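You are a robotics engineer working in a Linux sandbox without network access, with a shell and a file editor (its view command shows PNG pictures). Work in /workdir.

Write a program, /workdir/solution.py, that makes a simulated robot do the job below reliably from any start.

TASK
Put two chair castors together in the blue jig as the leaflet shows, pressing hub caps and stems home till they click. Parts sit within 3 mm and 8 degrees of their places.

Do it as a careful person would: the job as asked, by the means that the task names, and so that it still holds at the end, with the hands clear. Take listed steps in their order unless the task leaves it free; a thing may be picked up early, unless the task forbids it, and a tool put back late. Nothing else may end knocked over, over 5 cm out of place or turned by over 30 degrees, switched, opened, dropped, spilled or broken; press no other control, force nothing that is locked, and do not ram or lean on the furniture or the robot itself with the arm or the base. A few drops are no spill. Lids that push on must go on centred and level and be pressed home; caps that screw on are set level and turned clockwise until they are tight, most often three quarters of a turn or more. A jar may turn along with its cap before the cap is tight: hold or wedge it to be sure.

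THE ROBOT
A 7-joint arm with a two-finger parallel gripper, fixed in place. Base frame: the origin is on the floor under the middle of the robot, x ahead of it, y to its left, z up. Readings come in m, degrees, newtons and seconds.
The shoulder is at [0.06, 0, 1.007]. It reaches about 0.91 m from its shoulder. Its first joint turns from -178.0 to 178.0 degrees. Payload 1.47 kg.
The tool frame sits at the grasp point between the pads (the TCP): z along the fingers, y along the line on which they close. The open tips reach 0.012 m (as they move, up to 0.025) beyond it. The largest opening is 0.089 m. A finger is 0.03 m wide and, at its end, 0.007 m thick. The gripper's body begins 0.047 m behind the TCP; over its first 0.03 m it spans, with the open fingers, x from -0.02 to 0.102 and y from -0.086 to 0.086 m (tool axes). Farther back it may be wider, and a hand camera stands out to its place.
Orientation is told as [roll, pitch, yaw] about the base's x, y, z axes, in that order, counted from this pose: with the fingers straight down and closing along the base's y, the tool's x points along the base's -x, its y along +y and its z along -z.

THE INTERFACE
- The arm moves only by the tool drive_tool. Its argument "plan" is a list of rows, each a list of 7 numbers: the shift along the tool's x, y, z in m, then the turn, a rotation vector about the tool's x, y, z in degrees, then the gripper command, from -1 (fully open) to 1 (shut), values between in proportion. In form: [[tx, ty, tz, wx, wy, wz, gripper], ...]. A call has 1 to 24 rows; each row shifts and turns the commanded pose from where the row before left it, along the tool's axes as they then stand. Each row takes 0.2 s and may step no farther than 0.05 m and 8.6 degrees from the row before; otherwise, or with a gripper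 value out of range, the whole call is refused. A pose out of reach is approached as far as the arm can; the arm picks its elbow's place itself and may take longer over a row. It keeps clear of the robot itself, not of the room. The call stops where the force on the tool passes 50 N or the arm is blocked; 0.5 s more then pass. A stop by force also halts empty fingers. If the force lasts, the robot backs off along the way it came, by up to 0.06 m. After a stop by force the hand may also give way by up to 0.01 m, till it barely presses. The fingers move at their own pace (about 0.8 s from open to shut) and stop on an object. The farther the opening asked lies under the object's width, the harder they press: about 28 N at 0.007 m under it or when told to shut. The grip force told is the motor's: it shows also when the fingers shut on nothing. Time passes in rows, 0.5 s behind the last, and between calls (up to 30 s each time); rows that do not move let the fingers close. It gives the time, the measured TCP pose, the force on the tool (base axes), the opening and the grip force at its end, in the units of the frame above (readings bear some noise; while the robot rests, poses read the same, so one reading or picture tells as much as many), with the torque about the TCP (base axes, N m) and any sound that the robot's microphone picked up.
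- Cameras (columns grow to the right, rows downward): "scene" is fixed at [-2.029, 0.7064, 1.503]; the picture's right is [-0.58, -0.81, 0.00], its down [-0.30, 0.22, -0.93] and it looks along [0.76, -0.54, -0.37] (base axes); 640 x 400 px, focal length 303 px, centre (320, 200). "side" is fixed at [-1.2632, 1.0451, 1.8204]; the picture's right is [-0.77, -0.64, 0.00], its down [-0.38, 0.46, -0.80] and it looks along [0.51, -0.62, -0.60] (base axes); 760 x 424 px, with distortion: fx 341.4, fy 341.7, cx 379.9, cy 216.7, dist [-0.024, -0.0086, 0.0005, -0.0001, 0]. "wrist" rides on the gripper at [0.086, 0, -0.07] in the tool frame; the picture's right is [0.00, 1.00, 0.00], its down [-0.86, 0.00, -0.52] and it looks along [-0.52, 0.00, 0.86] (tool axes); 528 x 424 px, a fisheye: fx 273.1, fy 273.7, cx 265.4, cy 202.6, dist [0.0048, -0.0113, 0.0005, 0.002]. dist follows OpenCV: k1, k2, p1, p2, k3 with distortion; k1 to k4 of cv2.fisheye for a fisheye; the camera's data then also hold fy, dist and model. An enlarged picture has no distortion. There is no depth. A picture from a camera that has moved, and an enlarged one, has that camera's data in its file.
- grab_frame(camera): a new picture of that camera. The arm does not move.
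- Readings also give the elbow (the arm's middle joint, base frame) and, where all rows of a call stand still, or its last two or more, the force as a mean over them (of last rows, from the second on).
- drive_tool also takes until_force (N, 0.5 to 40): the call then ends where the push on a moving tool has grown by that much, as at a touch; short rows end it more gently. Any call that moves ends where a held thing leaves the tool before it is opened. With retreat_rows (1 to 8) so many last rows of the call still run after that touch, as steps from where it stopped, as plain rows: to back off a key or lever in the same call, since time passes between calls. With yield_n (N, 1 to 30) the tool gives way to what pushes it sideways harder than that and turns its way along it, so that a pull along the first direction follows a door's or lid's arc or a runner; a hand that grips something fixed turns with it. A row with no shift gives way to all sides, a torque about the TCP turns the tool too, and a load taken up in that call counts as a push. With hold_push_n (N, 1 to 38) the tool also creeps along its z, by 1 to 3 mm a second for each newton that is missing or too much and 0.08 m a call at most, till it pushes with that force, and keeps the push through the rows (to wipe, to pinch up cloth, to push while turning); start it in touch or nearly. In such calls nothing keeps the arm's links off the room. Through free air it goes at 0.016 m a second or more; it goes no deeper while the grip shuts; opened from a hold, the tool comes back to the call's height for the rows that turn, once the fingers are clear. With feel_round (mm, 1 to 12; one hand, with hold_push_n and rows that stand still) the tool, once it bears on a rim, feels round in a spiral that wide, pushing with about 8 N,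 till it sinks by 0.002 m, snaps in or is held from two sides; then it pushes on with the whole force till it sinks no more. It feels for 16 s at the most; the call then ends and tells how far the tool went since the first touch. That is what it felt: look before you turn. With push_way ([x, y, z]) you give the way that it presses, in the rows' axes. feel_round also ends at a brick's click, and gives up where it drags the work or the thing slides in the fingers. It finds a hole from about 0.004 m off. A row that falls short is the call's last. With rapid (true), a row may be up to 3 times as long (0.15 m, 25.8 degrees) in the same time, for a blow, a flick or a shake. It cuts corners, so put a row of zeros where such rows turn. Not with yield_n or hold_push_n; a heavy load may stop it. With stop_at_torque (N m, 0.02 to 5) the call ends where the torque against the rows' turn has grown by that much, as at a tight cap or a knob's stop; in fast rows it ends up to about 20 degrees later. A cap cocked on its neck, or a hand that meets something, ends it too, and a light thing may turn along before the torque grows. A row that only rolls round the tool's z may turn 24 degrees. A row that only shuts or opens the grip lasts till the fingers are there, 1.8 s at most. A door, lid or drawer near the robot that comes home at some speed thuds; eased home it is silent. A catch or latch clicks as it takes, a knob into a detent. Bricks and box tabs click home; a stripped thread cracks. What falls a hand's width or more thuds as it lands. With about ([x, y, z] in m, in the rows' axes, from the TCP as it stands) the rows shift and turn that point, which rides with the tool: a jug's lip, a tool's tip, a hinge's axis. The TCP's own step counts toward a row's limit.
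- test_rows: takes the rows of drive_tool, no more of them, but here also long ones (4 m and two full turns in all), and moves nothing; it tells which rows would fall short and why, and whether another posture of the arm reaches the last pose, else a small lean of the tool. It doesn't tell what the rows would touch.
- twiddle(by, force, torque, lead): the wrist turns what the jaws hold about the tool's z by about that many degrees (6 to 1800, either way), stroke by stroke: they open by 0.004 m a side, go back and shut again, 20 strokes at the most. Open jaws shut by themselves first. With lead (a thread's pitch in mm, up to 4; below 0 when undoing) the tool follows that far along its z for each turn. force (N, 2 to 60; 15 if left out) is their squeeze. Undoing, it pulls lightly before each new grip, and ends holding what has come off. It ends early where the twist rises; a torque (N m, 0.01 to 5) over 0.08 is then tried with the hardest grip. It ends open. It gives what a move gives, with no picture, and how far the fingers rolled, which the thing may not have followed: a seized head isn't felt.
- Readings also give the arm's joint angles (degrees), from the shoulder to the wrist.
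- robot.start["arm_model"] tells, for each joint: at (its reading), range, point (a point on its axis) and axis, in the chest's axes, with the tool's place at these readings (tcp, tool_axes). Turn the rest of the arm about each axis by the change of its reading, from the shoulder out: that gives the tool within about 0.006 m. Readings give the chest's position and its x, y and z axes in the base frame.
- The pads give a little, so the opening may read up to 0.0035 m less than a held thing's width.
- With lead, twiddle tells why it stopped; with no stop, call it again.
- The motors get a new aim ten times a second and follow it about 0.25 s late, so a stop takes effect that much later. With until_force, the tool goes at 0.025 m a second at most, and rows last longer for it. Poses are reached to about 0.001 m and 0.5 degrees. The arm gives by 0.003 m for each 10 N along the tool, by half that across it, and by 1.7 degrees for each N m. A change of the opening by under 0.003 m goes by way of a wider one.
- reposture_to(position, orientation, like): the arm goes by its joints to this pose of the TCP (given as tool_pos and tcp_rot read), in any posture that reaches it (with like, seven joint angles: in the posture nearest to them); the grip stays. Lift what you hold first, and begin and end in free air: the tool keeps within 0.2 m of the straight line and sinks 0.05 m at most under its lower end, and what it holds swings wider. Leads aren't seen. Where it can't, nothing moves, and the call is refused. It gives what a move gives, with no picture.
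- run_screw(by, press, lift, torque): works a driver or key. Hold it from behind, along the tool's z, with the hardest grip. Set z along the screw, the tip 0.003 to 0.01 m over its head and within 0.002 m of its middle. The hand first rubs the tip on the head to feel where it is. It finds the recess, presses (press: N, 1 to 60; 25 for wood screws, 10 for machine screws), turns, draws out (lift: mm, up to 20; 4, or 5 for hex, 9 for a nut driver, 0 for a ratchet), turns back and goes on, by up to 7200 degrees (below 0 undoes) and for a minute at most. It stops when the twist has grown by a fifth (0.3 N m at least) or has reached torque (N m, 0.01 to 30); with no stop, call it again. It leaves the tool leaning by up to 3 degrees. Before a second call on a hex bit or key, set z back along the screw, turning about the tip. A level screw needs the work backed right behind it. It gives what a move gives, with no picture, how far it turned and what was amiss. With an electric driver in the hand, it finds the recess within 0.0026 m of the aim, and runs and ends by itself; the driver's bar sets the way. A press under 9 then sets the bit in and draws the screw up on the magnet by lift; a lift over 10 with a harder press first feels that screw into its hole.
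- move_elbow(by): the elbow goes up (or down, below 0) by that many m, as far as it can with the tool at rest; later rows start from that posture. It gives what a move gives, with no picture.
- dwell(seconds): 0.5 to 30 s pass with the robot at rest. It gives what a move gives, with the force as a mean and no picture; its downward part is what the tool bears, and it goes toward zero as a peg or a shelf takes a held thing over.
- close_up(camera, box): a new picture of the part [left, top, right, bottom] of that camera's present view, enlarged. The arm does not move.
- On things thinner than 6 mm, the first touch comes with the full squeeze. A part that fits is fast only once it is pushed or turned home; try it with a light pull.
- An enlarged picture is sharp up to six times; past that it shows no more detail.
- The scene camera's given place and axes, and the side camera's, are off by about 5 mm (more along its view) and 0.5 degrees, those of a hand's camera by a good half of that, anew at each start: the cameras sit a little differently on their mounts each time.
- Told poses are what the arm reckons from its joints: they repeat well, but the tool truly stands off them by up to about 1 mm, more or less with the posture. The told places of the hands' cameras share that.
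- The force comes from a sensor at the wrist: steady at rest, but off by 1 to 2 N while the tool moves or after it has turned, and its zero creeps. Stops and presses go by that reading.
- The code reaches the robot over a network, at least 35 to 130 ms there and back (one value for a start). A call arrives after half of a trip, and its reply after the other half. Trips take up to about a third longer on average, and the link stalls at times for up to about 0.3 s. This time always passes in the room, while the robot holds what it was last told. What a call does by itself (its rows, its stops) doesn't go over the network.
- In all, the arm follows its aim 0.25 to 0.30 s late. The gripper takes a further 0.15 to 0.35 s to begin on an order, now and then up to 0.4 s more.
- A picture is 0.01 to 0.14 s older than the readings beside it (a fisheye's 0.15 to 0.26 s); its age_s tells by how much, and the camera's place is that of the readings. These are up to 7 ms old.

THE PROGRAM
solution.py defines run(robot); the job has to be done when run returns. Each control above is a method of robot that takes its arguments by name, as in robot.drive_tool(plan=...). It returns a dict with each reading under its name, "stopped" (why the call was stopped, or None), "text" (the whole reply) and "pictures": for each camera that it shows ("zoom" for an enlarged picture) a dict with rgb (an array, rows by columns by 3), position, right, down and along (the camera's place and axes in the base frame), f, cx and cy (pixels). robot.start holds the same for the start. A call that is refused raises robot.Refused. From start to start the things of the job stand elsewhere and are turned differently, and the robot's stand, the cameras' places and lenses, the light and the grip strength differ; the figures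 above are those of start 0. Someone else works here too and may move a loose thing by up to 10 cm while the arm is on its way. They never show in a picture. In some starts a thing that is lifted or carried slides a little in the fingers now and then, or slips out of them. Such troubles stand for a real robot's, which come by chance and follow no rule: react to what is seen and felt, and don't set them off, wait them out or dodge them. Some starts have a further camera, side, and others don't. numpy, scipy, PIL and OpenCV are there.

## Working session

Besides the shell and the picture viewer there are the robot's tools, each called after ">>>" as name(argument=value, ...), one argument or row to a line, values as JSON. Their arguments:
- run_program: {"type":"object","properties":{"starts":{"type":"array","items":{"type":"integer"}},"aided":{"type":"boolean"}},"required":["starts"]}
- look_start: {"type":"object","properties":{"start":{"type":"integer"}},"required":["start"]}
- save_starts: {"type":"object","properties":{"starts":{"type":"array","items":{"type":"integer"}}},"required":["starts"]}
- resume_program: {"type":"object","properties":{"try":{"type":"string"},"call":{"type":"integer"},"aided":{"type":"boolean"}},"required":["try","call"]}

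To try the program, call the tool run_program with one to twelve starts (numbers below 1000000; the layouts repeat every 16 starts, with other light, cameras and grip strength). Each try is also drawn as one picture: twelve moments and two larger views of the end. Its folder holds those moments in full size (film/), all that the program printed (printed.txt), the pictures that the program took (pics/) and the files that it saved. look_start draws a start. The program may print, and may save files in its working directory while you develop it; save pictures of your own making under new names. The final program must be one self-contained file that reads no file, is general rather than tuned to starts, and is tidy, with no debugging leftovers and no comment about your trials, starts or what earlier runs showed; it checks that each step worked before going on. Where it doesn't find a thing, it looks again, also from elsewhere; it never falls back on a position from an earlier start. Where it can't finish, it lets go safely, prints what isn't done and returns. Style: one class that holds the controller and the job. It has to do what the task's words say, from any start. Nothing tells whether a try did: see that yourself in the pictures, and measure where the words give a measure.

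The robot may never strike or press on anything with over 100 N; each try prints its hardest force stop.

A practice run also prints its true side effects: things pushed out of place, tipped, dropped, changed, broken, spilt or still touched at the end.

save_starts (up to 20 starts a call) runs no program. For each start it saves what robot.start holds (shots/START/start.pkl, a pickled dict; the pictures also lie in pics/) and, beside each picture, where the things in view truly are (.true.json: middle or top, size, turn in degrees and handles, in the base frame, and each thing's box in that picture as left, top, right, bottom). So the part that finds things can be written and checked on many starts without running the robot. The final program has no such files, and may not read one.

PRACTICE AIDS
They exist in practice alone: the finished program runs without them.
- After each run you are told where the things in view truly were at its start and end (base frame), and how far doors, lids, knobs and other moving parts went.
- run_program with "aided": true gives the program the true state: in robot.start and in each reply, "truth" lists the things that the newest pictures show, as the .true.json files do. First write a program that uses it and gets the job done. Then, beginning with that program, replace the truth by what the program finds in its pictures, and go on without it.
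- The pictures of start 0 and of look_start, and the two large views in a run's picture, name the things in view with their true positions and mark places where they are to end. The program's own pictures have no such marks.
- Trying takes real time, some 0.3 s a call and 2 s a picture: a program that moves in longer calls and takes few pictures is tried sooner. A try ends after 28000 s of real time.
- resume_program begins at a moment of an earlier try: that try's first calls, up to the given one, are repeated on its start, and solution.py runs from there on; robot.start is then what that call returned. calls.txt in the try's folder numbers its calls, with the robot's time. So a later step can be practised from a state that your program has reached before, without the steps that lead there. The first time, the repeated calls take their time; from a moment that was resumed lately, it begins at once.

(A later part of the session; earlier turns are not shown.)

View /tmp/w1.png

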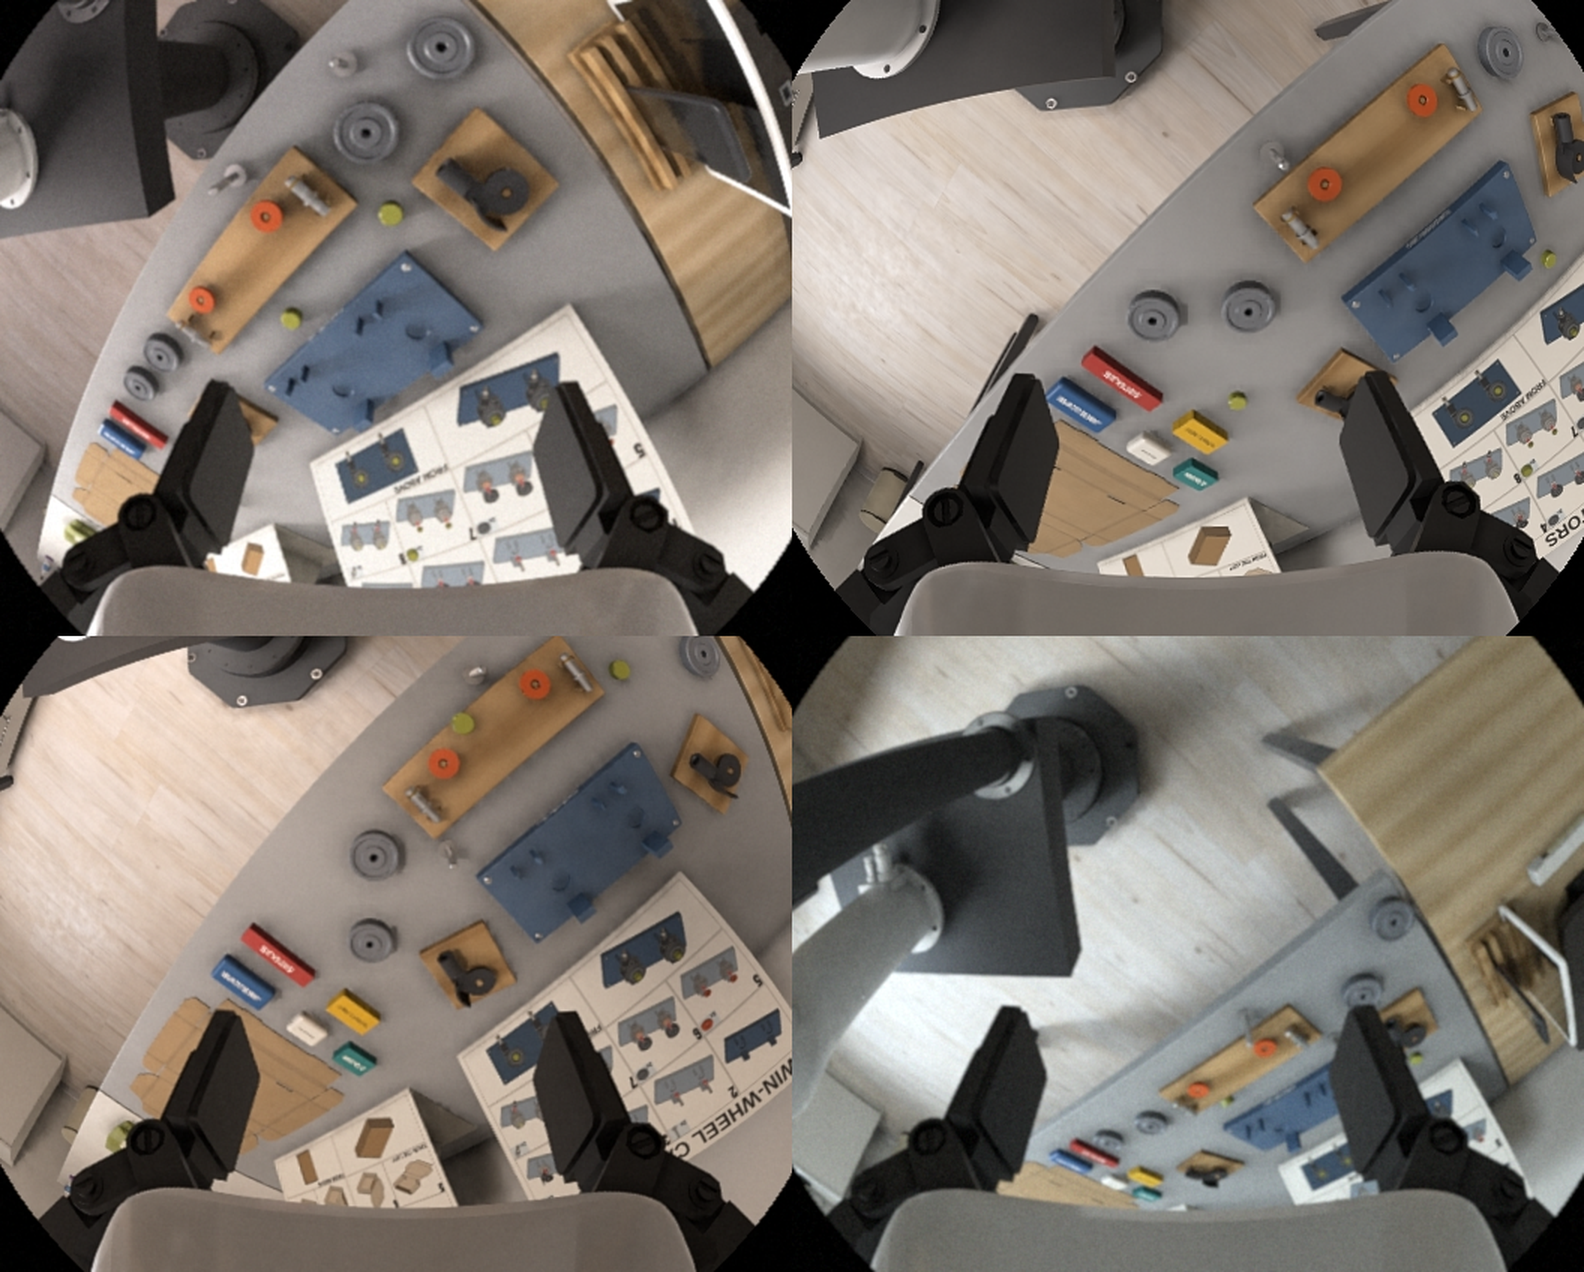

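View /tmp/w2.png

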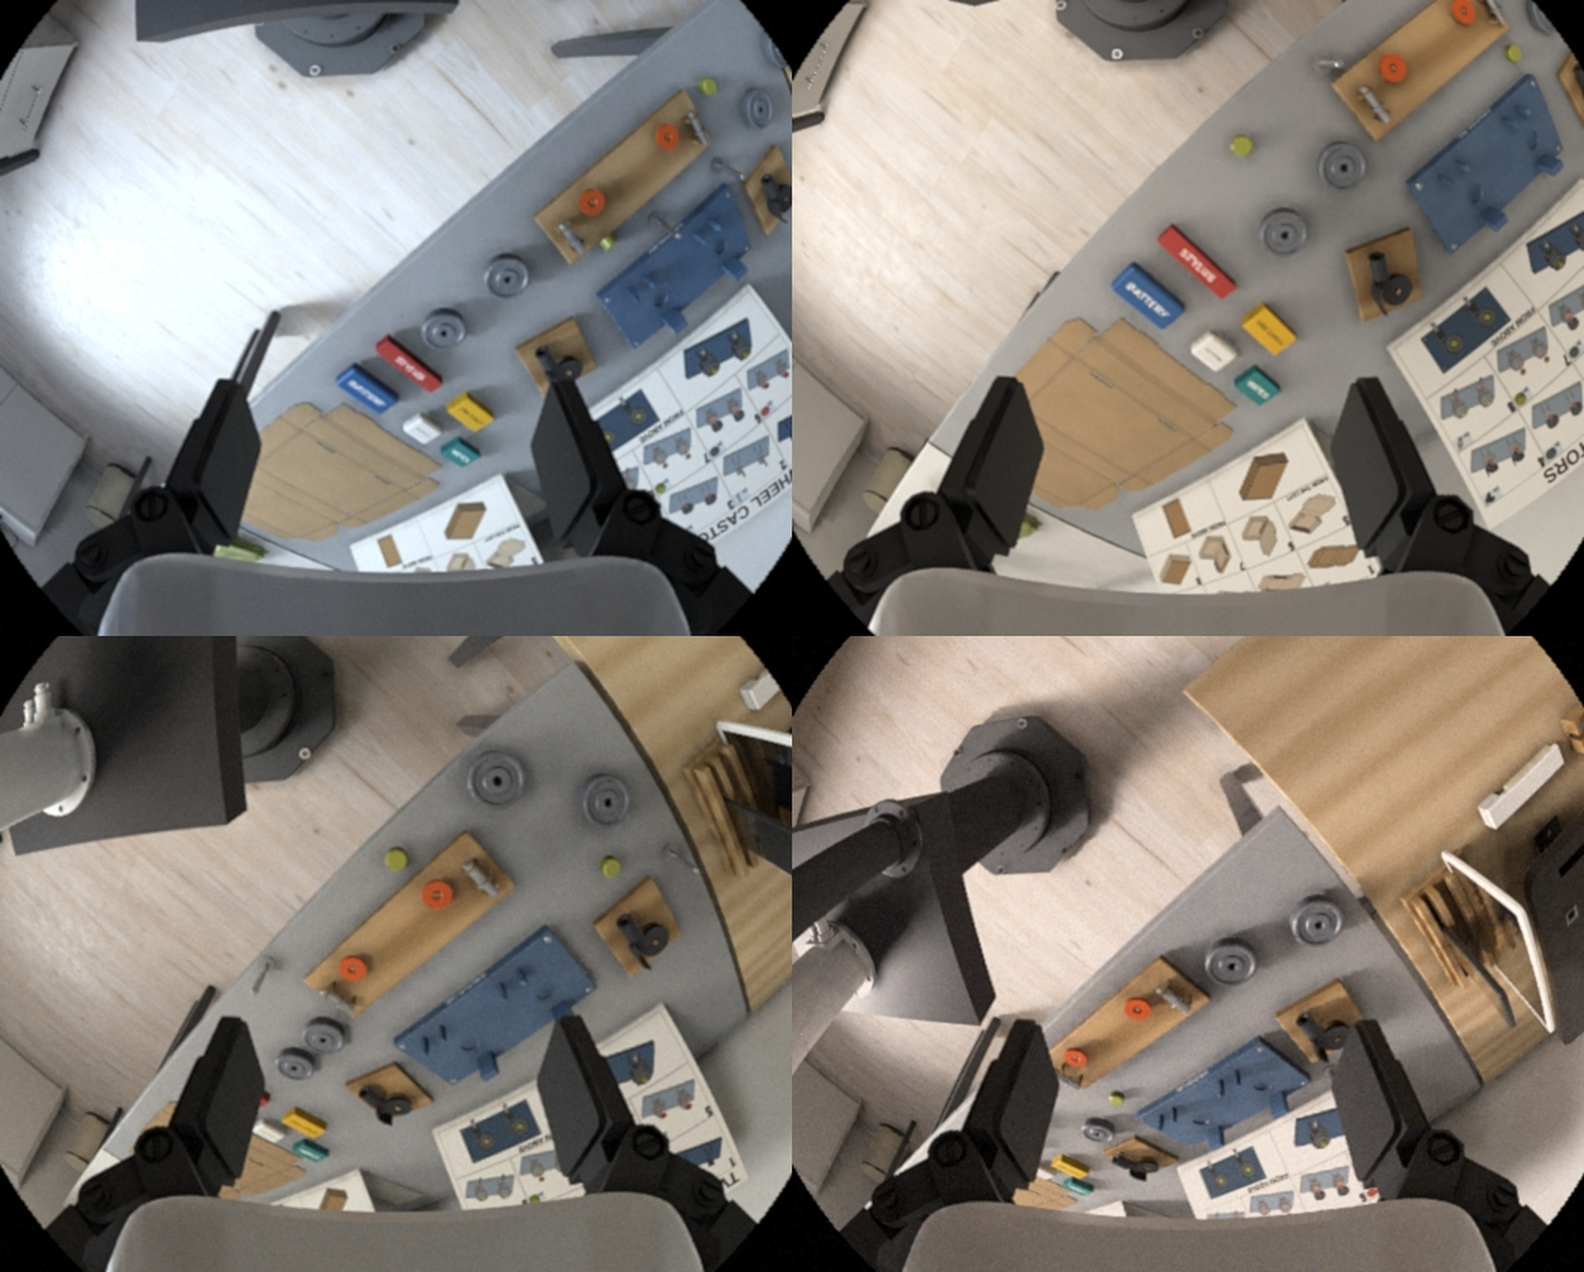

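View /tmp/w3.png

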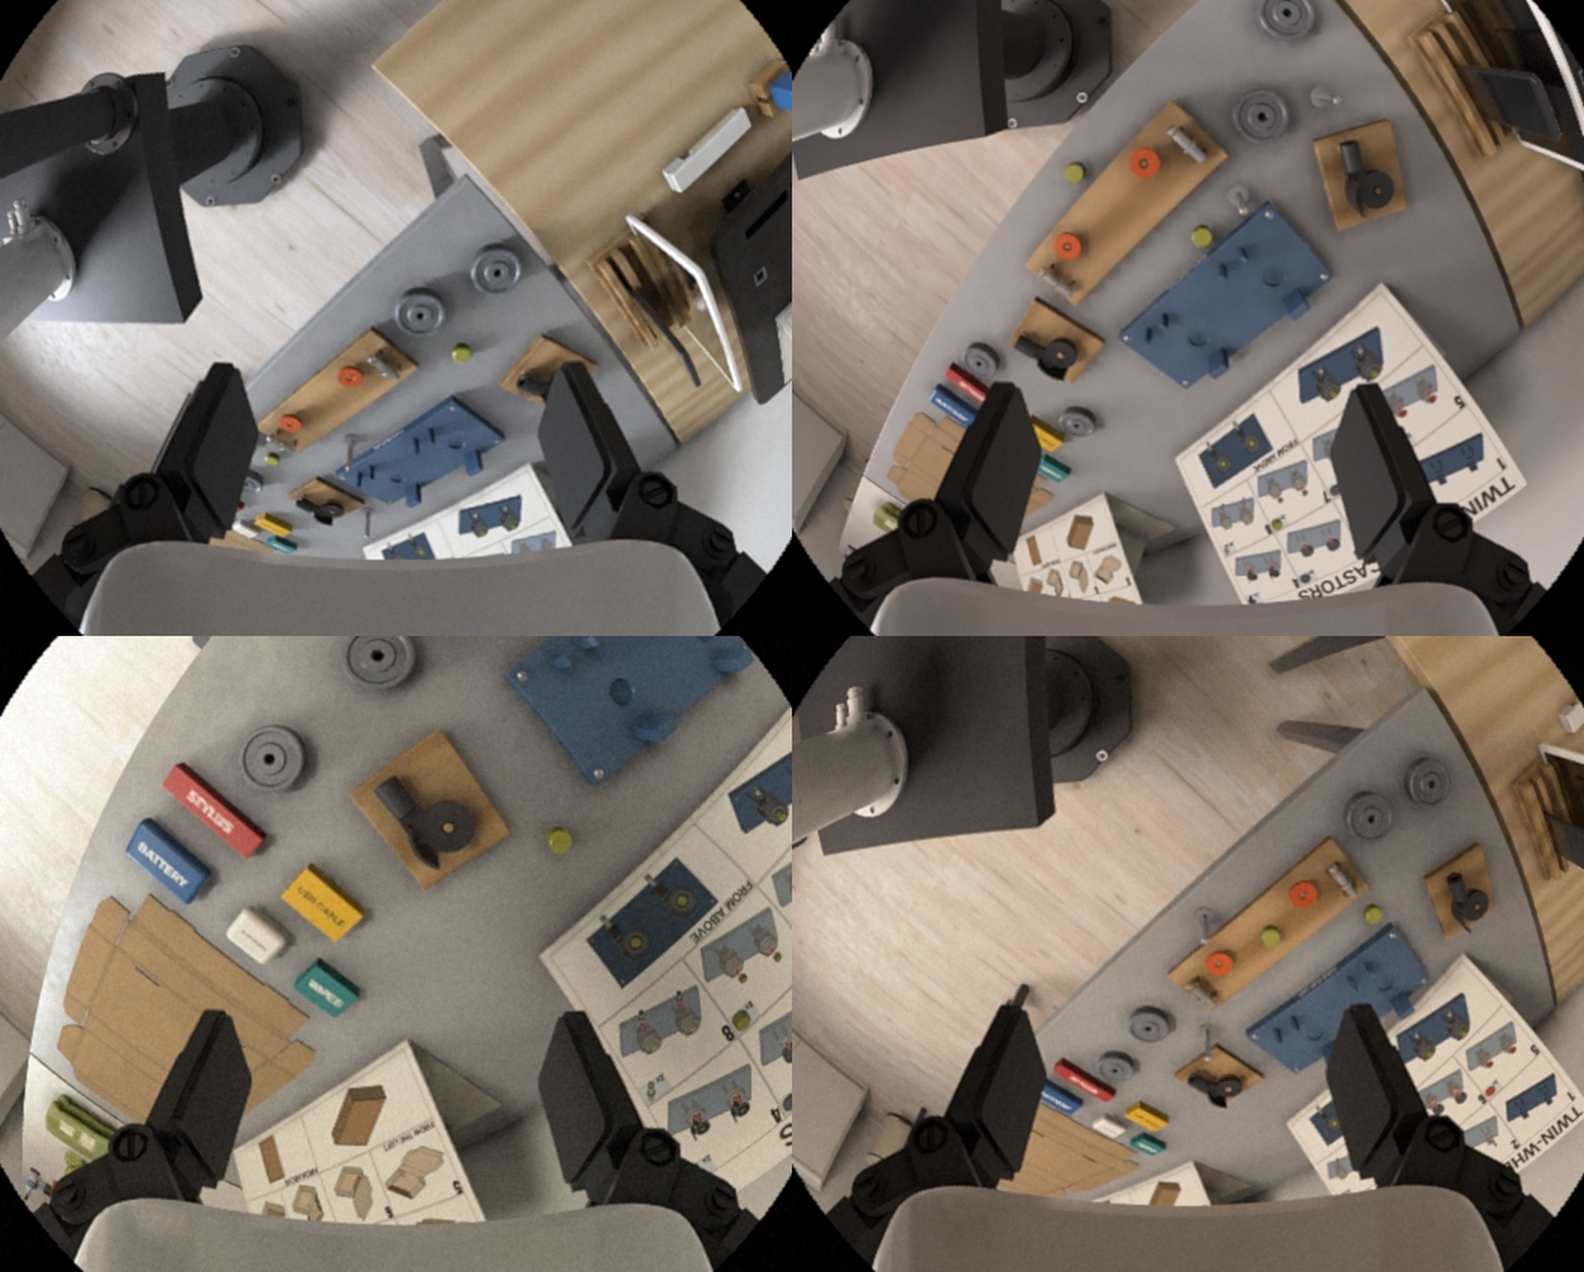

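```bash
cd /workdir; cat > /tmp/tab.py <<'E'
import pickle,json,numpy as np
for s in range(16):
    T={}
    for c in ('wrist','side','scene'):
        t=json.load(open(f'shots/{s}/pics/000_{c}.true.json'))
        for x in t['things']: T[(x['name'],tuple(x['centre']))]=x
    a=np.radians(-45); u=np.array([np.cos(a),np.sin(a)]); v=np.array([-u[1],u[0]])
    print('start',s)
    for k in sorted(T):
        x=T[k]; c=np.array(x['centre'])
        print('   %-22s u %6.3f v %6.3f z %5.3f yaw %6.1f tilt %s'%(x['name'],c[:2]@u,c[:2]@v,c[2],x['yaw'],x['tilt']), x['size'], {a:b for a,b in x.items() if a not in('name','centre','size','yaw','tilt','foot_top_z','box')})
E
python3 /tmp/tab.py
```

```text
start 0
   brake disc             u -0.172 v  0.518 z 0.752 yaw  -42.0 tilt 0 [0.03, 0.03, 0.005] {}
   brake disc             u -0.048 v  0.525 z 0.752 yaw  -42.0 tilt 0 [0.03, 0.03, 0.005] {}
   castor axle            u -0.337 v  0.461 z 0.759 yaw -103.0 tilt 0 [0.022, 0.022, 0.058] {}
   castor axle            u -0.066 v  0.457 z 0.759 yaw  -28.0 tilt 0 [0.022, 0.022, 0.058] {}
   castor body            u -0.340 v  0.654 z 0.757 yaw  -45.0 tilt 90 [0.053, 0.027, 0.079] {}
   castor body            u  0.074 v  0.689 z 0.757 yaw  -42.0 tilt 90 [0.053, 0.027, 0.079] {}
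   castor parts board     u -0.110 v  0.537 z 0.743 yaw  -42.0 tilt 0 [0.25, 0.08, 0.027] {}
   castor stem            u -0.216 v  0.532 z 0.758 yaw  -42.0 tilt 90 [0.016, 0.016, 0.046] {}
   castor stem            u -0.006 v  0.543 z 0.758 yaw  -42.0 tilt 90 [0.016, 0.016, 0.046] {}
   grey castor wheel      u -0.400 v  0.526 z 0.739 yaw  135.0 tilt 0 [0.055, 0.055, 0.018] {}
   grey castor wheel      u -0.323 v  0.548 z 0.739 yaw  -40.0 tilt 0 [0.055, 0.055, 0.018] {}
   grey castor wheel      u  0.115 v  0.561 z 0.739 yaw  136.0 tilt 0 [0.055, 0.055, 0.018] {}
   grey castor wheel      u  0.190 v  0.582 z 0.739 yaw   48.0 tilt 0 [0.055, 0.055, 0.018] {}
   hub cap                u -0.304 v  0.748 z 0.736 yaw -144.0 tilt 0 [0.022, 0.022, 0.012] {}
   hub cap                u -0.132 v  0.621 z 0.736 yaw   38.0 tilt 0 [0.022, 0.022, 0.012] {}
start 1
   body rest              u  0.217 v  0.551 z 0.745 yaw  -46.0 tilt 0 [0.09, 0.106, 0.03] {}
   brake disc             u -0.082 v  0.417 z 0.752 yaw  -45.0 tilt 0 [0.03, 0.03, 0.005] {}
   brake disc             u  0.042 v  0.417 z 0.752 yaw  -45.0 tilt 0 [0.03, 0.03, 0.005] {}
   castor axle            u -0.267 v  0.365 z 0.759 yaw   55.0 tilt 0 [0.022, 0.022, 0.058] {}
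   castor axle            u -0.128 v  0.501 z 0.759 yaw   57.0 tilt 0 [0.022, 0.022, 0.058] {}
   castor body            u -0.262 v  0.662 z 0.757 yaw  -51.0 tilt 90 [0.053, 0.027, 0.079] {}
   castor body            u  0.218 v  0.544 z 0.757 yaw  -46.0 tilt 90 [0.053, 0.027, 0.079] {}
   castor parts board     u -0.020 v  0.433 z 0.743 yaw  -45.0 tilt 0 [0.25, 0.08, 0.027] {}
   castor stem            u -0.125 v  0.433 z 0.758 yaw  -45.0 tilt 90 [0.016, 0.016, 0.046] {}
   castor stem            u  0.085 v  0.433 z 0.758 yaw  -45.0 tilt 90 [0.016, 0.016, 0.046] {}
   grey castor wheel      u -0.200 v  0.374 z 0.739 yaw   16.0 tilt 0 [0.055, 0.055, 0.018] {}
   grey castor wheel      u -0.279 v  0.526 z 0.739 yaw   83.0 tilt 0 [0.055, 0.055, 0.018] {}
   grey castor wheel      u  0.170 v  0.388 z 0.739 yaw -132.0 tilt 0 [0.055, 0.055, 0.018] {}
   grey castor wheel      u  0.255 v  0.425 z 0.739 yaw  -94.0 tilt 0 [0.055, 0.055, 0.018] {}
   hub cap                u  0.079 v  0.369 z 0.736 yaw   81.0 tilt 0 [0.022, 0.022, 0.012] {}
   hub cap                u  0.149 v  0.450 z 0.736 yaw -125.0 tilt 0 [0.022, 0.022, 0.012] {}
start 2
   body rest              u  0.021 v  0.641 z 0.745 yaw  -43.0 tilt 0 [0.09, 0.106, 0.03] {}
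   brake disc             u -0.235 v  0.406 z 0.752 yaw  -42.0 tilt 0 [0.03, 0.03, 0.005] {}
   brake disc             u -0.111 v  0.414 z 0.752 yaw  -42.0 tilt 0 [0.03, 0.03, 0.005] {}
   castor axle            u -0.337 v  0.664 z 0.759 yaw   75.0 tilt 0 [0.022, 0.022, 0.058] {}
   castor axle            u -0.158 v  0.503 z 0.759 yaw  -60.0 tilt 0 [0.022, 0.022, 0.058] {}
   castor body            u -0.388 v  0.540 z 0.757 yaw  -18.0 tilt 90 [0.053, 0.027, 0.079] {}
   castor body            u  0.021 v  0.635 z 0.757 yaw  -43.0 tilt 90 [0.053, 0.027, 0.079] {}
   castor parts board     u -0.174 v  0.426 z 0.743 yaw  -42.0 tilt 0 [0.25, 0.08, 0.027] {}
   castor stem            u -0.279 v  0.420 z 0.758 yaw  -42.0 tilt 90 [0.016, 0.016, 0.046] {}
   castor stem            u -0.069 v  0.431 z 0.758 yaw  -42.0 tilt 90 [0.016, 0.016, 0.046] {}
   grey castor wheel      u -0.428 v  0.400 z 0.739 yaw -148.0 tilt 0 [0.055, 0.055, 0.018] {}
   grey castor wheel      u -0.348 v  0.433 z 0.739 yaw  -45.0 tilt 0 [0.055, 0.055, 0.018] {}
   grey castor wheel      u  0.084 v  0.401 z 0.739 yaw    7.0 tilt 0 [0.055, 0.055, 0.018] {}
   grey castor wheel      u  0.100 v  0.528 z 0.739 yaw -120.0 tilt 0 [0.055, 0.055, 0.018] {}
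   hub cap                u -0.060 v  0.506 z 0.736 yaw  167.0 tilt 0 [0.022, 0.022, 0.012] {}
   hub cap                u  0.001 v  0.515 z 0.736 yaw  -46.0 tilt 0 [0.022, 0.022, 0.012] {}
start 3
   body rest              u  0.074 v  0.688 z 0.745 yaw  -76.0 tilt 0 [0.09, 0.106, 0.03] {}
   brake disc             u -0.232 v  0.518 z 0.752 yaw  -45.0 tilt 0 [0.03, 0.03, 0.005] {}
   brake disc             u -0.108 v  0.517 z 0.752 yaw  -45.0 tilt 0 [0.03, 0.03, 0.005] {}
   castor axle            u -0.376 v  0.601 z 0.759 yaw  119.0 tilt 0 [0.022, 0.022, 0.058] {}
   castor axle            u -0.195 v  0.462 z 0.759 yaw  -16.0 tilt 0 [0.022, 0.022, 0.058] {}
   castor body            u -0.376 v  0.707 z 0.757 yaw  -48.0 tilt 90 [0.053, 0.027, 0.079] {}
   castor body            u  0.072 v  0.683 z 0.757 yaw  -76.0 tilt 90 [0.053, 0.027, 0.079] {}
   castor parts board     u -0.170 v  0.533 z 0.743 yaw  -45.0 tilt 0 [0.25, 0.08, 0.027] {}
   castor stem            u -0.275 v  0.532 z 0.758 yaw  -45.0 tilt 90 [0.016, 0.016, 0.046] {}
   castor stem            u -0.065 v  0.533 z 0.758 yaw  -45.0 tilt 90 [0.016, 0.016, 0.046] {}
   grey castor wheel      u -0.436 v  0.529 z 0.739 yaw  -41.0 tilt 0 [0.055, 0.055, 0.018] {}
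   grey castor wheel      u -0.359 v  0.538 z 0.739 yaw  -50.0 tilt 0 [0.055, 0.055, 0.018] {}
   grey castor wheel      u  0.010 v  0.453 z 0.739 yaw  -88.0 tilt 0 [0.055, 0.055, 0.018] {}
   grey castor wheel      u  0.110 v  0.548 z 0.739 yaw -154.0 tilt 0 [0.055, 0.055, 0.018] {}
   hub cap                u -0.057 v  0.609 z 0.736 yaw  -40.0 tilt 0 [0.022, 0.022, 0.012] {}
   hub cap                u -0.204 v  0.770 z 0.736 yaw   88.0 tilt 0 [0.022, 0.022, 0.012] {}
start 4
   body rest              u -0.293 v  0.490 z 0.745 yaw  -39.0 tilt 0 [0.09, 0.106, 0.03] {}
   brake disc             u -0.132 v  0.367 z 0.752 yaw  -45.0 tilt 0 [0.03, 0.03, 0.005] {}
   brake disc             u -0.008 v  0.367 z 0.752 yaw  -45.0 tilt 0 [0.03, 0.03, 0.005] {}
   castor axle            u -0.277 v  0.327 z 0.759 yaw  164.0 tilt 0 [0.022, 0.022, 0.058] {}
   castor axle            u -0.134 v  0.318 z 0.759 yaw -118.0 tilt 0 [0.022, 0.022, 0.058] {}
   castor body            u -0.292 v  0.484 z 0.757 yaw  -39.0 tilt 90 [0.053, 0.027, 0.079] {}
   castor body            u  0.146 v  0.486 z 0.757 yaw  -40.0 tilt 90 [0.053, 0.027, 0.079] {}
   castor stem            u -0.175 v  0.383 z 0.758 yaw  -45.0 tilt 90 [0.016, 0.016, 0.046] {}
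   castor stem            u  0.035 v  0.383 z 0.758 yaw  -45.0 tilt 90 [0.016, 0.016, 0.046] {}
   grey castor wheel      u -0.344 v  0.373 z 0.739 yaw  -43.0 tilt 0 [0.055, 0.055, 0.018] {}
   grey castor wheel      u -0.248 v  0.383 z 0.739 yaw  -45.0 tilt 0 [0.055, 0.055, 0.018] {}
   grey castor wheel      u  0.115 v  0.366 z 0.739 yaw  -48.0 tilt 0 [0.055, 0.055, 0.018] {}
   grey castor wheel      u  0.199 v  0.362 z 0.739 yaw  164.0 tilt 0 [0.055, 0.055, 0.018] {}
   hub cap                u -0.209 v  0.452 z 0.736 yaw  136.0 tilt 0 [0.022, 0.022, 0.012] {}
   hub cap                u -0.051 v  0.457 z 0.736 yaw -128.0 tilt 0 [0.022, 0.022, 0.012] {}
   phone                  u -0.451 v  0.535 z 0.812 yaw   45.0 tilt 0 [0.068, 0.008, 0.14] {}
start 5
   brake disc             u -0.232 v  0.467 z 0.752 yaw  -45.0 tilt 0 [0.03, 0.03, 0.005] {}
   brake disc             u -0.108 v  0.467 z 0.752 yaw  -45.0 tilt 0 [0.03, 0.03, 0.005] {}
   castor axle            u -0.439 v  0.507 z 0.759 yaw   -8.0 tilt 0 [0.022, 0.022, 0.058] {}
   castor axle            u -0.091 v  0.419 z 0.759 yaw   16.0 tilt 0 [0.022, 0.022, 0.058] {}
   castor body            u -0.392 v  0.626 z 0.757 yaw  -58.0 tilt 90 [0.053, 0.027, 0.079] {}
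   castor body            u  0.021 v  0.704 z 0.757 yaw  -30.0 tilt 90 [0.053, 0.027, 0.079] {}
   castor parts board     u -0.170 v  0.483 z 0.743 yaw  -45.0 tilt 0 [0.25, 0.08, 0.027] {}
   castor stem            u -0.275 v  0.483 z 0.758 yaw  -45.0 tilt 90 [0.016, 0.016, 0.046] {}
   castor stem            u -0.064 v  0.483 z 0.758 yaw  -45.0 tilt 90 [0.016, 0.016, 0.046] {}
   grey castor wheel      u -0.479 v  0.427 z 0.739 yaw   12.0 tilt 0 [0.055, 0.055, 0.018] {}
   grey castor wheel      u -0.356 v  0.489 z 0.739 yaw  -69.0 tilt 0 [0.055, 0.055, 0.018] {}
   grey castor wheel      u  0.029 v  0.521 z 0.739 yaw  -46.0 tilt 0 [0.055, 0.055, 0.018] {}
   grey castor wheel      u  0.106 v  0.460 z 0.739 yaw  150.0 tilt 0 [0.055, 0.055, 0.018] {}
   hub cap                u -0.308 v  0.760 z 0.736 yaw  138.0 tilt 0 [0.022, 0.022, 0.012] {}
   hub cap                u  0.127 v  0.616 z 0.736 yaw    9.0 tilt 0 [0.022, 0.022, 0.012] {}
   stylus box             u  0.197 v  0.493 z 0.738 yaw  -45.0 tilt 0 [0.024, 0.105, 0.017] {}
start 6
   body rest              u  0.088 v  0.728 z 0.745 yaw  -58.0 tilt 0 [0.09, 0.106, 0.03] {}
   brake disc             u -0.182 v  0.517 z 0.752 yaw  -45.0 tilt 0 [0.03, 0.03, 0.005] {}
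   brake disc             u -0.058 v  0.518 z 0.752 yaw  -45.0 tilt 0 [0.03, 0.03, 0.005] {}
   castor axle            u -0.145 v  0.472 z 0.759 yaw  170.0 tilt 0 [0.022, 0.022, 0.058] {}
   castor axle            u  0.003 v  0.593 z 0.759 yaw -167.0 tilt 0 [0.022, 0.022, 0.058] {}
   castor body            u -0.323 v  0.725 z 0.757 yaw  -18.0 tilt 90 [0.053, 0.027, 0.079] {}
   castor body            u  0.087 v  0.723 z 0.757 yaw  -58.0 tilt 90 [0.053, 0.027, 0.079] {}
   castor parts board     u -0.120 v  0.533 z 0.743 yaw  -45.0 tilt 0 [0.25, 0.08, 0.027] {}
   castor stem            u -0.225 v  0.533 z 0.758 yaw  -45.0 tilt 90 [0.016, 0.016, 0.046] {}
   castor stem            u -0.015 v  0.532 z 0.758 yaw  -45.0 tilt 90 [0.016, 0.016, 0.046] {}
   grey castor wheel      u -0.314 v  0.491 z 0.739 yaw  -61.0 tilt 0 [0.055, 0.055, 0.018] {}
   grey castor wheel      u -0.393 v  0.607 z 0.739 yaw  141.0 tilt 0 [0.055, 0.055, 0.018] {}
   grey castor wheel      u  0.064 v  0.540 z 0.739 yaw   44.0 tilt 0 [0.055, 0.055, 0.018] {}
   grey castor wheel      u  0.146 v  0.612 z 0.739 yaw  -70.0 tilt 0 [0.055, 0.055, 0.018] {}
   hub cap                u -0.280 v  0.564 z 0.736 yaw  101.0 tilt 0 [0.022, 0.022, 0.012] {}
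   hub cap                u -0.100 v  0.501 z 0.748 yaw   64.0 tilt 0 [0.022, 0.022, 0.012] {}
start 7
   brake disc             u -0.132 v  0.517 z 0.752 yaw  -45.0 tilt 0 [0.03, 0.03, 0.005] {}
   brake disc             u -0.008 v  0.517 z 0.752 yaw  -45.0 tilt 0 [0.03, 0.03, 0.005] {}
   castor axle            u -0.141 v  0.468 z 0.759 yaw   68.0 tilt 0 [0.022, 0.022, 0.058] {}
   castor axle            u -0.202 v  0.598 z 0.759 yaw -173.0 tilt 0 [0.022, 0.022, 0.058] {}
   castor body            u -0.290 v  0.653 z 0.757 yaw  -50.0 tilt 90 [0.053, 0.027, 0.079] {}
   castor body            u  0.173 v  0.730 z 0.757 yaw  -34.0 tilt 90 [0.053, 0.027, 0.079] {}
   castor stem            u -0.175 v  0.533 z 0.758 yaw  -45.0 tilt 90 [0.016, 0.016, 0.046] {}
   castor stem            u  0.035 v  0.533 z 0.758 yaw  -45.0 tilt 90 [0.016, 0.016, 0.046] {}
   grey castor wheel      u -0.362 v  0.482 z 0.739 yaw  154.0 tilt 0 [0.055, 0.055, 0.018] {}
   grey castor wheel      u -0.275 v  0.548 z 0.739 yaw  -65.0 tilt 0 [0.055, 0.055, 0.018] {}
   grey castor wheel      u  0.127 v  0.541 z 0.739 yaw   46.0 tilt 0 [0.055, 0.055, 0.018] {}
   grey castor wheel      u  0.232 v  0.529 z 0.739 yaw  -86.0 tilt 0 [0.055, 0.055, 0.018] {}
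   hub cap                u -0.272 v  0.753 z 0.736 yaw  -89.0 tilt 0 [0.022, 0.022, 0.012] {}
   hub cap                u -0.008 v  0.581 z 0.742 yaw  148.0 tilt 48 [0.022, 0.022, 0.012] {}
start 8
   brake disc             u -0.132 v  0.517 z 0.752 yaw  -45.0 tilt 0 [0.03, 0.03, 0.005] {}
   brake disc             u -0.008 v  0.517 z 0.752 yaw  -45.0 tilt 0 [0.03, 0.03, 0.005] {}
   castor axle            u -0.192 v  0.609 z 0.759 yaw  -55.0 tilt 0 [0.022, 0.022, 0.058] {}
   castor axle            u -0.071 v  0.608 z 0.759 yaw  -13.0 tilt 0 [0.022, 0.022, 0.058] {}
   castor body            u -0.271 v  0.705 z 0.757 yaw  -37.0 tilt 90 [0.053, 0.027, 0.079] {}
   castor body            u  0.147 v  0.682 z 0.757 yaw  -55.0 tilt 90 [0.053, 0.027, 0.079] {}
   castor parts board     u -0.070 v  0.532 z 0.743 yaw  -45.0 tilt 0 [0.25, 0.08, 0.027] {}
   castor stem            u -0.175 v  0.533 z 0.758 yaw  -45.0 tilt 90 [0.016, 0.016, 0.046] {}
   castor stem            u  0.035 v  0.533 z 0.758 yaw  -45.0 tilt 90 [0.016, 0.016, 0.046] {}
   grey castor wheel      u -0.390 v  0.539 z 0.739 yaw   63.0 tilt 0 [0.055, 0.055, 0.018] {}
   grey castor wheel      u -0.296 v  0.583 z 0.739 yaw  -13.0 tilt 0 [0.055, 0.055, 0.018] {}
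   grey castor wheel      u  0.124 v  0.528 z 0.739 yaw -141.0 tilt 0 [0.055, 0.055, 0.018] {}
   grey castor wheel      u  0.228 v  0.532 z 0.739 yaw   32.0 tilt 0 [0.055, 0.055, 0.018] {}
   hub cap                u -0.233 v  0.513 z 0.736 yaw  169.0 tilt 0 [0.022, 0.022, 0.012] {}
   hub cap                u -0.001 v  0.581 z 0.742 yaw  -34.0 tilt 48 [0.022, 0.022, 0.012] {}
   stylus box             u  0.297 v  0.543 z 0.738 yaw  -45.0 tilt 0 [0.024, 0.105, 0.017] {}
start 9
   battery                u  0.320 v  0.433 z 0.739 yaw  -45.0 tilt 0 [0.044, 0.088, 0.019] {}
   brake disc             u -0.182 v  0.417 z 0.752 yaw  -45.0 tilt 0 [0.03, 0.03, 0.005] {}
   brake disc             u -0.058 v  0.417 z 0.752 yaw  -45.0 tilt 0 [0.03, 0.03, 0.005] {}
   castor axle            u -0.393 v  0.467 z 0.759 yaw  125.0 tilt 0 [0.022, 0.022, 0.058] {}
   castor axle            u -0.001 v  0.372 z 0.759 yaw  127.0 tilt 0 [0.022, 0.022, 0.058] {}
   castor body            u -0.348 v  0.607 z 0.757 yaw  -34.0 tilt 90 [0.053, 0.027, 0.079] {}
   castor body            u  0.088 v  0.617 z 0.757 yaw  -66.0 tilt 90 [0.053, 0.027, 0.079] {}
   castor stem            u -0.225 v  0.433 z 0.758 yaw  -45.0 tilt 90 [0.016, 0.016, 0.046] {}
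   castor stem            u -0.015 v  0.433 z 0.758 yaw  -45.0 tilt 90 [0.016, 0.016, 0.046] {}
   grey castor wheel      u -0.361 v  0.400 z 0.739 yaw  -61.0 tilt 0 [0.055, 0.055, 0.018] {}
   grey castor wheel      u -0.321 v  0.486 z 0.739 yaw  -35.0 tilt 0 [0.055, 0.055, 0.018] {}
   grey castor wheel      u  0.054 v  0.469 z 0.739 yaw  -41.0 tilt 0 [0.055, 0.055, 0.018] {}
   grey castor wheel      u  0.153 v  0.484 z 0.739 yaw  133.0 tilt 0 [0.055, 0.055, 0.018] {}
   hub cap                u -0.231 v  0.502 z 0.736 yaw -180.0 tilt 0 [0.022, 0.022, 0.012] {}
   hub cap                u  0.121 v  0.380 z 0.736 yaw  177.0 tilt 0 [0.022, 0.022, 0.012] {}
   stylus box             u  0.247 v  0.443 z 0.738 yaw  -45.0 tilt 0 [0.024, 0.105, 0.017] {}
start 10
   body rest              u -0.280 v  0.680 z 0.745 yaw  -44.0 tilt 0 [0.09, 0.106, 0.03] {}
   brake disc             u -0.132 v  0.467 z 0.752 yaw  -45.0 tilt 0 [0.03, 0.03, 0.005] {}
   brake disc             u -0.008 v  0.467 z 0.752 yaw  -45.0 tilt 0 [0.03, 0.03, 0.005] {}
   castor axle            u -0.361 v  0.623 z 0.759 yaw  106.0 tilt 0 [0.022, 0.022, 0.058] {}
   castor axle            u  0.073 v  0.400 z 0.759 yaw  -76.0 tilt 0 [0.022, 0.022, 0.058] {}
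   castor body            u -0.279 v  0.675 z 0.757 yaw  -44.0 tilt 90 [0.053, 0.027, 0.079] {}
   castor body            u  0.134 v  0.659 z 0.757 yaw  -56.0 tilt 90 [0.053, 0.027, 0.079] {}
   castor parts board     u -0.070 v  0.483 z 0.743 yaw  -45.0 tilt 0 [0.25, 0.08, 0.027] {}
   castor stem            u -0.175 v  0.483 z 0.758 yaw  -45.0 tilt 90 [0.016, 0.016, 0.046] {}
   castor stem            u  0.035 v  0.483 z 0.758 yaw  -45.0 tilt 90 [0.016, 0.016, 0.046] {}
   grey castor wheel      u -0.249 v  0.424 z 0.739 yaw  -24.0 tilt 0 [0.055, 0.055, 0.018] {}
   grey castor wheel      u -0.325 v  0.514 z 0.739 yaw  -18.0 tilt 0 [0.055, 0.055, 0.018] {}
   grey castor wheel      u  0.107 v  0.518 z 0.739 yaw -133.0 tilt 0 [0.055, 0.055, 0.018] {}
   grey castor wheel      u  0.182 v  0.525 z 0.739 yaw   54.0 tilt 0 [0.055, 0.055, 0.018] {}
   hub cap                u -0.126 v  0.417 z 0.736 yaw   57.0 tilt 0 [0.022, 0.022, 0.012] {}
   hub cap                u -0.290 v  0.581 z 0.736 yaw   55.0 tilt 0 [0.022, 0.022, 0.012] {}
start 11
   brake disc             u -0.231 v  0.390 z 0.752 yaw  -46.0 tilt 0 [0.03, 0.03, 0.005] {}
   brake disc             u -0.107 v  0.387 z 0.752 yaw  -46.0 tilt 0 [0.03, 0.03, 0.005] {}
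   castor axle            u -0.317 v  0.674 z 0.759 yaw  -82.0 tilt 0 [0.022, 0.022, 0.058] {}
   castor axle            u  0.034 v  0.395 z 0.759 yaw -120.0 tilt 0 [0.022, 0.022, 0.058] {}
   castor body            u -0.366 v  0.576 z 0.757 yaw  -53.0 tilt 90 [0.053, 0.027, 0.079] {}
   castor body            u  0.052 v  0.626 z 0.757 yaw  -47.0 tilt 90 [0.053, 0.027, 0.079] {}
   castor parts board     u -0.168 v  0.404 z 0.743 yaw  -46.0 tilt 0 [0.25, 0.08, 0.027] {}
   castor stem            u -0.274 v  0.406 z 0.758 yaw  -46.0 tilt 90 [0.016, 0.016, 0.046] {}
   castor stem            u -0.064 v  0.403 z 0.758 yaw  -46.0 tilt 90 [0.016, 0.016, 0.046] {}
   display tablet         u -0.598 v  0.584 z 0.811 yaw   45.0 tilt 0 [0.213, 0.01, 0.138] {}
   grey castor wheel      u -0.442 v  0.450 z 0.739 yaw  -39.0 tilt 0 [0.055, 0.055, 0.018] {}
   grey castor wheel      u -0.344 v  0.424 z 0.739 yaw  -44.0 tilt 0 [0.055, 0.055, 0.018] {}
   grey castor wheel      u  0.033 v  0.525 z 0.739 yaw   51.0 tilt 0 [0.055, 0.055, 0.018] {}
   grey castor wheel      u  0.132 v  0.441 z 0.739 yaw  124.0 tilt 0 [0.055, 0.055, 0.018] {}
   hub cap                u -0.060 v  0.491 z 0.736 yaw   88.0 tilt 0 [0.022, 0.022, 0.012] {}
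   phone                  u -0.552 v  0.584 z 0.812 yaw   45.0 tilt 0 [0.068, 0.008, 0.14] {}
start 12
   brake disc             u -0.135 v  0.462 z 0.752 yaw  -46.0 tilt 0 [0.03, 0.03, 0.005] {}
   brake disc             u -0.011 v  0.460 z 0.752 yaw  -46.0 tilt 0 [0.03, 0.03, 0.005] {}
   castor axle            u -0.028 v  0.554 z 0.759 yaw  -48.0 tilt 0 [0.022, 0.022, 0.058] {}
   castor axle            u  0.113 v  0.713 z 0.759 yaw -117.0 tilt 0 [0.022, 0.022, 0.058] {}
   castor body            u -0.303 v  0.650 z 0.757 yaw  -28.0 tilt 90 [0.053, 0.027, 0.079] {}
   castor body            u  0.132 v  0.624 z 0.757 yaw  -45.0 tilt 90 [0.053, 0.027, 0.079] {}
   castor stem            u -0.178 v  0.478 z 0.758 yaw  -46.0 tilt 90 [0.016, 0.016, 0.046] {}
   castor stem            u  0.032 v  0.474 z 0.758 yaw  -46.0 tilt 90 [0.016, 0.016, 0.046] {}
   display tablet         u -0.499 v  0.634 z 0.811 yaw   45.0 tilt 0 [0.213, 0.01, 0.138] {}
   grey castor wheel      u -0.346 v  0.479 z 0.739 yaw  -64.0 tilt 0 [0.055, 0.055, 0.018] {}
   grey castor wheel      u -0.253 v  0.461 z 0.739 yaw  -33.0 tilt 0 [0.055, 0.055, 0.018] {}
   grey castor wheel      u  0.102 v  0.437 z 0.739 yaw   45.0 tilt 0 [0.055, 0.055, 0.018] {}
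   grey castor wheel      u  0.193 v  0.504 z 0.739 yaw  116.0 tilt 0 [0.055, 0.055, 0.018] {}
   hub cap                u -0.247 v  0.540 z 0.736 yaw   97.0 tilt 0 [0.022, 0.022, 0.012] {}
   hub cap                u  0.103 v  0.499 z 0.736 yaw  172.0 tilt 0 [0.022, 0.022, 0.012] {}
   phone                  u -0.451 v  0.634 z 0.812 yaw   45.0 tilt 0 [0.068, 0.008, 0.14] {}
start 13
   body rest              u -0.291 v  0.586 z 0.745 yaw  -68.0 tilt 0 [0.09, 0.106, 0.03] {}
   brake disc             u -0.132 v  0.417 z 0.752 yaw  -45.0 tilt 0 [0.03, 0.03, 0.005] {}
   brake disc             u -0.008 v  0.417 z 0.752 yaw  -45.0 tilt 0 [0.03, 0.03, 0.005] {}
   castor axle            u -0.307 v  0.491 z 0.759 yaw  -62.0 tilt 0 [0.022, 0.022, 0.058] {}
   castor axle            u -0.173 v  0.512 z 0.759 yaw  100.0 tilt 0 [0.022, 0.022, 0.058] {}
   castor body            u -0.292 v  0.581 z 0.757 yaw  -68.0 tilt 90 [0.053, 0.027, 0.079] {}
   castor body            u  0.124 v  0.481 z 0.757 yaw  -38.0 tilt 90 [0.053, 0.027, 0.079] {}
   castor parts board     u -0.070 v  0.433 z 0.743 yaw  -45.0 tilt 0 [0.25, 0.08, 0.027] {}
   castor stem            u -0.175 v  0.433 z 0.758 yaw  -45.0 tilt 90 [0.016, 0.016, 0.046] {}
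   castor stem            u  0.035 v  0.433 z 0.758 yaw  -45.0 tilt 90 [0.016, 0.016, 0.046] {}
   grey castor wheel      u -0.337 v  0.404 z 0.739 yaw  153.0 tilt 0 [0.055, 0.055, 0.018] {}
   grey castor wheel      u -0.247 v  0.465 z 0.739 yaw  -38.0 tilt 0 [0.055, 0.055, 0.018] {}
   grey castor wheel      u  0.234 v  0.425 z 0.739 yaw   23.0 tilt 0 [0.055, 0.055, 0.018] {}
   grey castor wheel      u  0.224 v  0.598 z 0.739 yaw -105.0 tilt 0 [0.055, 0.055, 0.018] {}
   hub cap                u -0.071 v  0.371 z 0.736 yaw   26.0 tilt 0 [0.022, 0.022, 0.012] {}
   hub cap                u -0.114 v  0.518 z 0.736 yaw  161.0 tilt 0 [0.022, 0.022, 0.012] {}
start 14
   body rest              u  0.071 v  0.532 z 0.745 yaw  -53.0 tilt 0 [0.09, 0.106, 0.03] {}
   brake disc             u -0.233 v  0.367 z 0.752 yaw  -45.0 tilt 0 [0.03, 0.03, 0.005] {}
   brake disc             u -0.108 v  0.367 z 0.752 yaw  -45.0 tilt 0 [0.03, 0.03, 0.005] {}
   cable box              u  0.197 v  0.523 z 0.739 yaw  -45.0 tilt 0 [0.038, 0.066, 0.018] {}
   castor axle            u -0.228 v  0.458 z 0.759 yaw -155.0 tilt 0 [0.022, 0.022, 0.058] {}
   castor axle            u -0.094 v  0.448 z 0.759 yaw  -56.0 tilt 0 [0.022, 0.022, 0.058] {}
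   castor body            u -0.379 v  0.549 z 0.757 yaw  -24.0 tilt 90 [0.053, 0.027, 0.079] {}
   castor body            u  0.071 v  0.527 z 0.757 yaw  -53.0 tilt 90 [0.053, 0.027, 0.079] {}
   castor stem            u -0.275 v  0.383 z 0.758 yaw  -45.0 tilt 90 [0.016, 0.016, 0.046] {}
   castor stem            u -0.065 v  0.383 z 0.758 yaw  -45.0 tilt 90 [0.016, 0.016, 0.046] {}
   grey castor wheel      u -0.412 v  0.352 z 0.739 yaw -146.0 tilt 0 [0.055, 0.055, 0.018] {}
   grey castor wheel      u -0.343 v  0.439 z 0.739 yaw  -49.0 tilt 0 [0.055, 0.055, 0.018] {}
   grey castor wheel      u  0.013 v  0.413 z 0.739 yaw   97.0 tilt 0 [0.055, 0.055, 0.018] {}
   grey castor wheel      u  0.128 v  0.407 z 0.739 yaw  143.0 tilt 0 [0.055, 0.055, 0.018] {}
   hub cap                u  0.006 v  0.628 z 0.736 yaw   93.0 tilt 0 [0.022, 0.022, 0.012] {}
   stylus box             u  0.197 v  0.393 z 0.738 yaw  -45.0 tilt 0 [0.024, 0.105, 0.017] {}
start 15
   brake disc             u -0.182 v  0.517 z 0.752 yaw  -45.0 tilt 0 [0.03, 0.03, 0.005] {}
   brake disc             u -0.058 v  0.518 z 0.752 yaw  -45.0 tilt 0 [0.03, 0.03, 0.005] {}
   castor axle            u -0.081 v  0.469 z 0.759 yaw -176.0 tilt 0 [0.022, 0.022, 0.058] {}
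   castor axle            u  0.037 v  0.599 z 0.759 yaw -156.0 tilt 0 [0.022, 0.022, 0.058] {}
   castor body            u -0.344 v  0.670 z 0.757 yaw  -54.0 tilt 90 [0.053, 0.027, 0.079] {}
   castor body            u  0.090 v  0.675 z 0.757 yaw  -44.0 tilt 90 [0.053, 0.027, 0.079] {}
   castor parts board     u -0.120 v  0.533 z 0.743 yaw  -45.0 tilt 0 [0.25, 0.08, 0.027] {}
   castor stem            u -0.225 v  0.533 z 0.758 yaw  -45.0 tilt 90 [0.016, 0.016, 0.046] {}
   castor stem            u -0.015 v  0.532 z 0.758 yaw  -45.0 tilt 90 [0.016, 0.016, 0.046] {}
   grey castor wheel      u -0.373 v  0.520 z 0.739 yaw  125.0 tilt 0 [0.055, 0.055, 0.018] {}
   grey castor wheel      u -0.291 v  0.503 z 0.739 yaw  -54.0 tilt 0 [0.055, 0.055, 0.018] {}
   grey castor wheel      u  0.081 v  0.532 z 0.739 yaw  -61.0 tilt 0 [0.055, 0.055, 0.018] {}
   grey castor wheel      u  0.182 v  0.555 z 0.739 yaw  -17.0 tilt 0 [0.055, 0.055, 0.018] {}
   hub cap                u -0.229 v  0.608 z 0.736 yaw -146.0 tilt 0 [0.022, 0.022, 0.012] {}
   hub cap                u -0.123 v  0.535 z 0.748 yaw  -28.0 tilt 0 [0.022, 0.022, 0.012] {}
```

```bash
cd /workdir; mkdir -p dev; cat > dev/base.py <<'E'
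import numpy as np, cv2, pickle, time
from scipy.spatial.transform import Rotation as Rot
R0 = np.diag([-1.0, 1.0, -1.0])
def rpy2R(rpy): return Rot.from_euler('xyz', rpy, degrees=True).as_matrix() @ R0
def R2rpy(R): return Rot.from_matrix(R @ R0.T).as_euler('xyz', degrees=True)
U=np.array([1,-1,0])/2**.5; V=np.array([1,1,0])/2**.5; Z=np.array([0,0,1.])
def uv(u,v,z): return u*U+v*V+z*Z
class B:
    def __init__(s, robot):
        s.r=robot; s.last=robot.start; s.g=-1.0; s.n=0
    @property
    def p(s): return np.array(s.last['tool_pos'])
    @property
    def R(s): return rpy2R(s.last['tcp_rot'])
    def rows(s,p,R,g,step=0.045,turn=8.0,p0=None,R0_=None):
        p0=s.p if p0 is None else p0; Ra=s.R if R0_ is None else R0_
        w=Rot.from_matrix(Ra.T@R).as_rotvec(degrees=True)
        n=max(1,int(np.ceil(max(np.linalg.norm(p-p0)/step,np.linalg.norm(w)/turn))))
        out=[]
        for i in range(n):
            out.append([*(Ra.T@(p-p0)/n),*(w/n),g])
            Ra=Ra@Rot.from_rotvec(w/n,degrees=True).as_matrix()
        return [[float(x) for x in r] for r in out]
    def go(s,p,R,g=None,step=0.045,turn=8.0,**kw):
        if g is not None: s.g=g
        rows=s.rows(np.array(p,float),R,s.g,step,turn)
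        for i in range(0,len(rows),24):
            s.last=s.r.drive_tool(plan=rows[i:i+24],**kw)
            if s.last['stopped']: print('STOP',s.last['stopped']); break
        return s.last
    def save(s,name,obj):
        pickle.dump(obj,open(name+'.pkl','wb'))
E
cat > dev/e1.py <<'E'
def run(robot):
    b=B(robot)
    R=rpy2R([0,0,45])
    r=b.go(uv(-0.12,0.62,1.0),R)
    print(r['text']); print(r.keys(), r['pictures'].keys())
    r=robot.grab_frame(camera='wrist'); print(r['text']); print(r.keys())
    R=Rot.from_rotvec(U*25,degrees=True).as_matrix()@rpy2R([0,0,45])
    r=b.go(uv(-0.12,0.68,1.02),R)
    print(r['text'])
    r=robot.grab_frame(camera='wrist')
    for box in ([130,40,400,260],[100,30,270,170],[260,30,430,170],[100,140,270,280],[260,140,430,280]):
        r=robot.close_up(camera='wrist',box=box); print(r['text']); print({k:(v if k!='rgb' else v.shape) for k,v in r['pictures']['zoom'].items()})
E
cat dev/base.py dev/e1.py > solution.py
```

```text
(no output)
```

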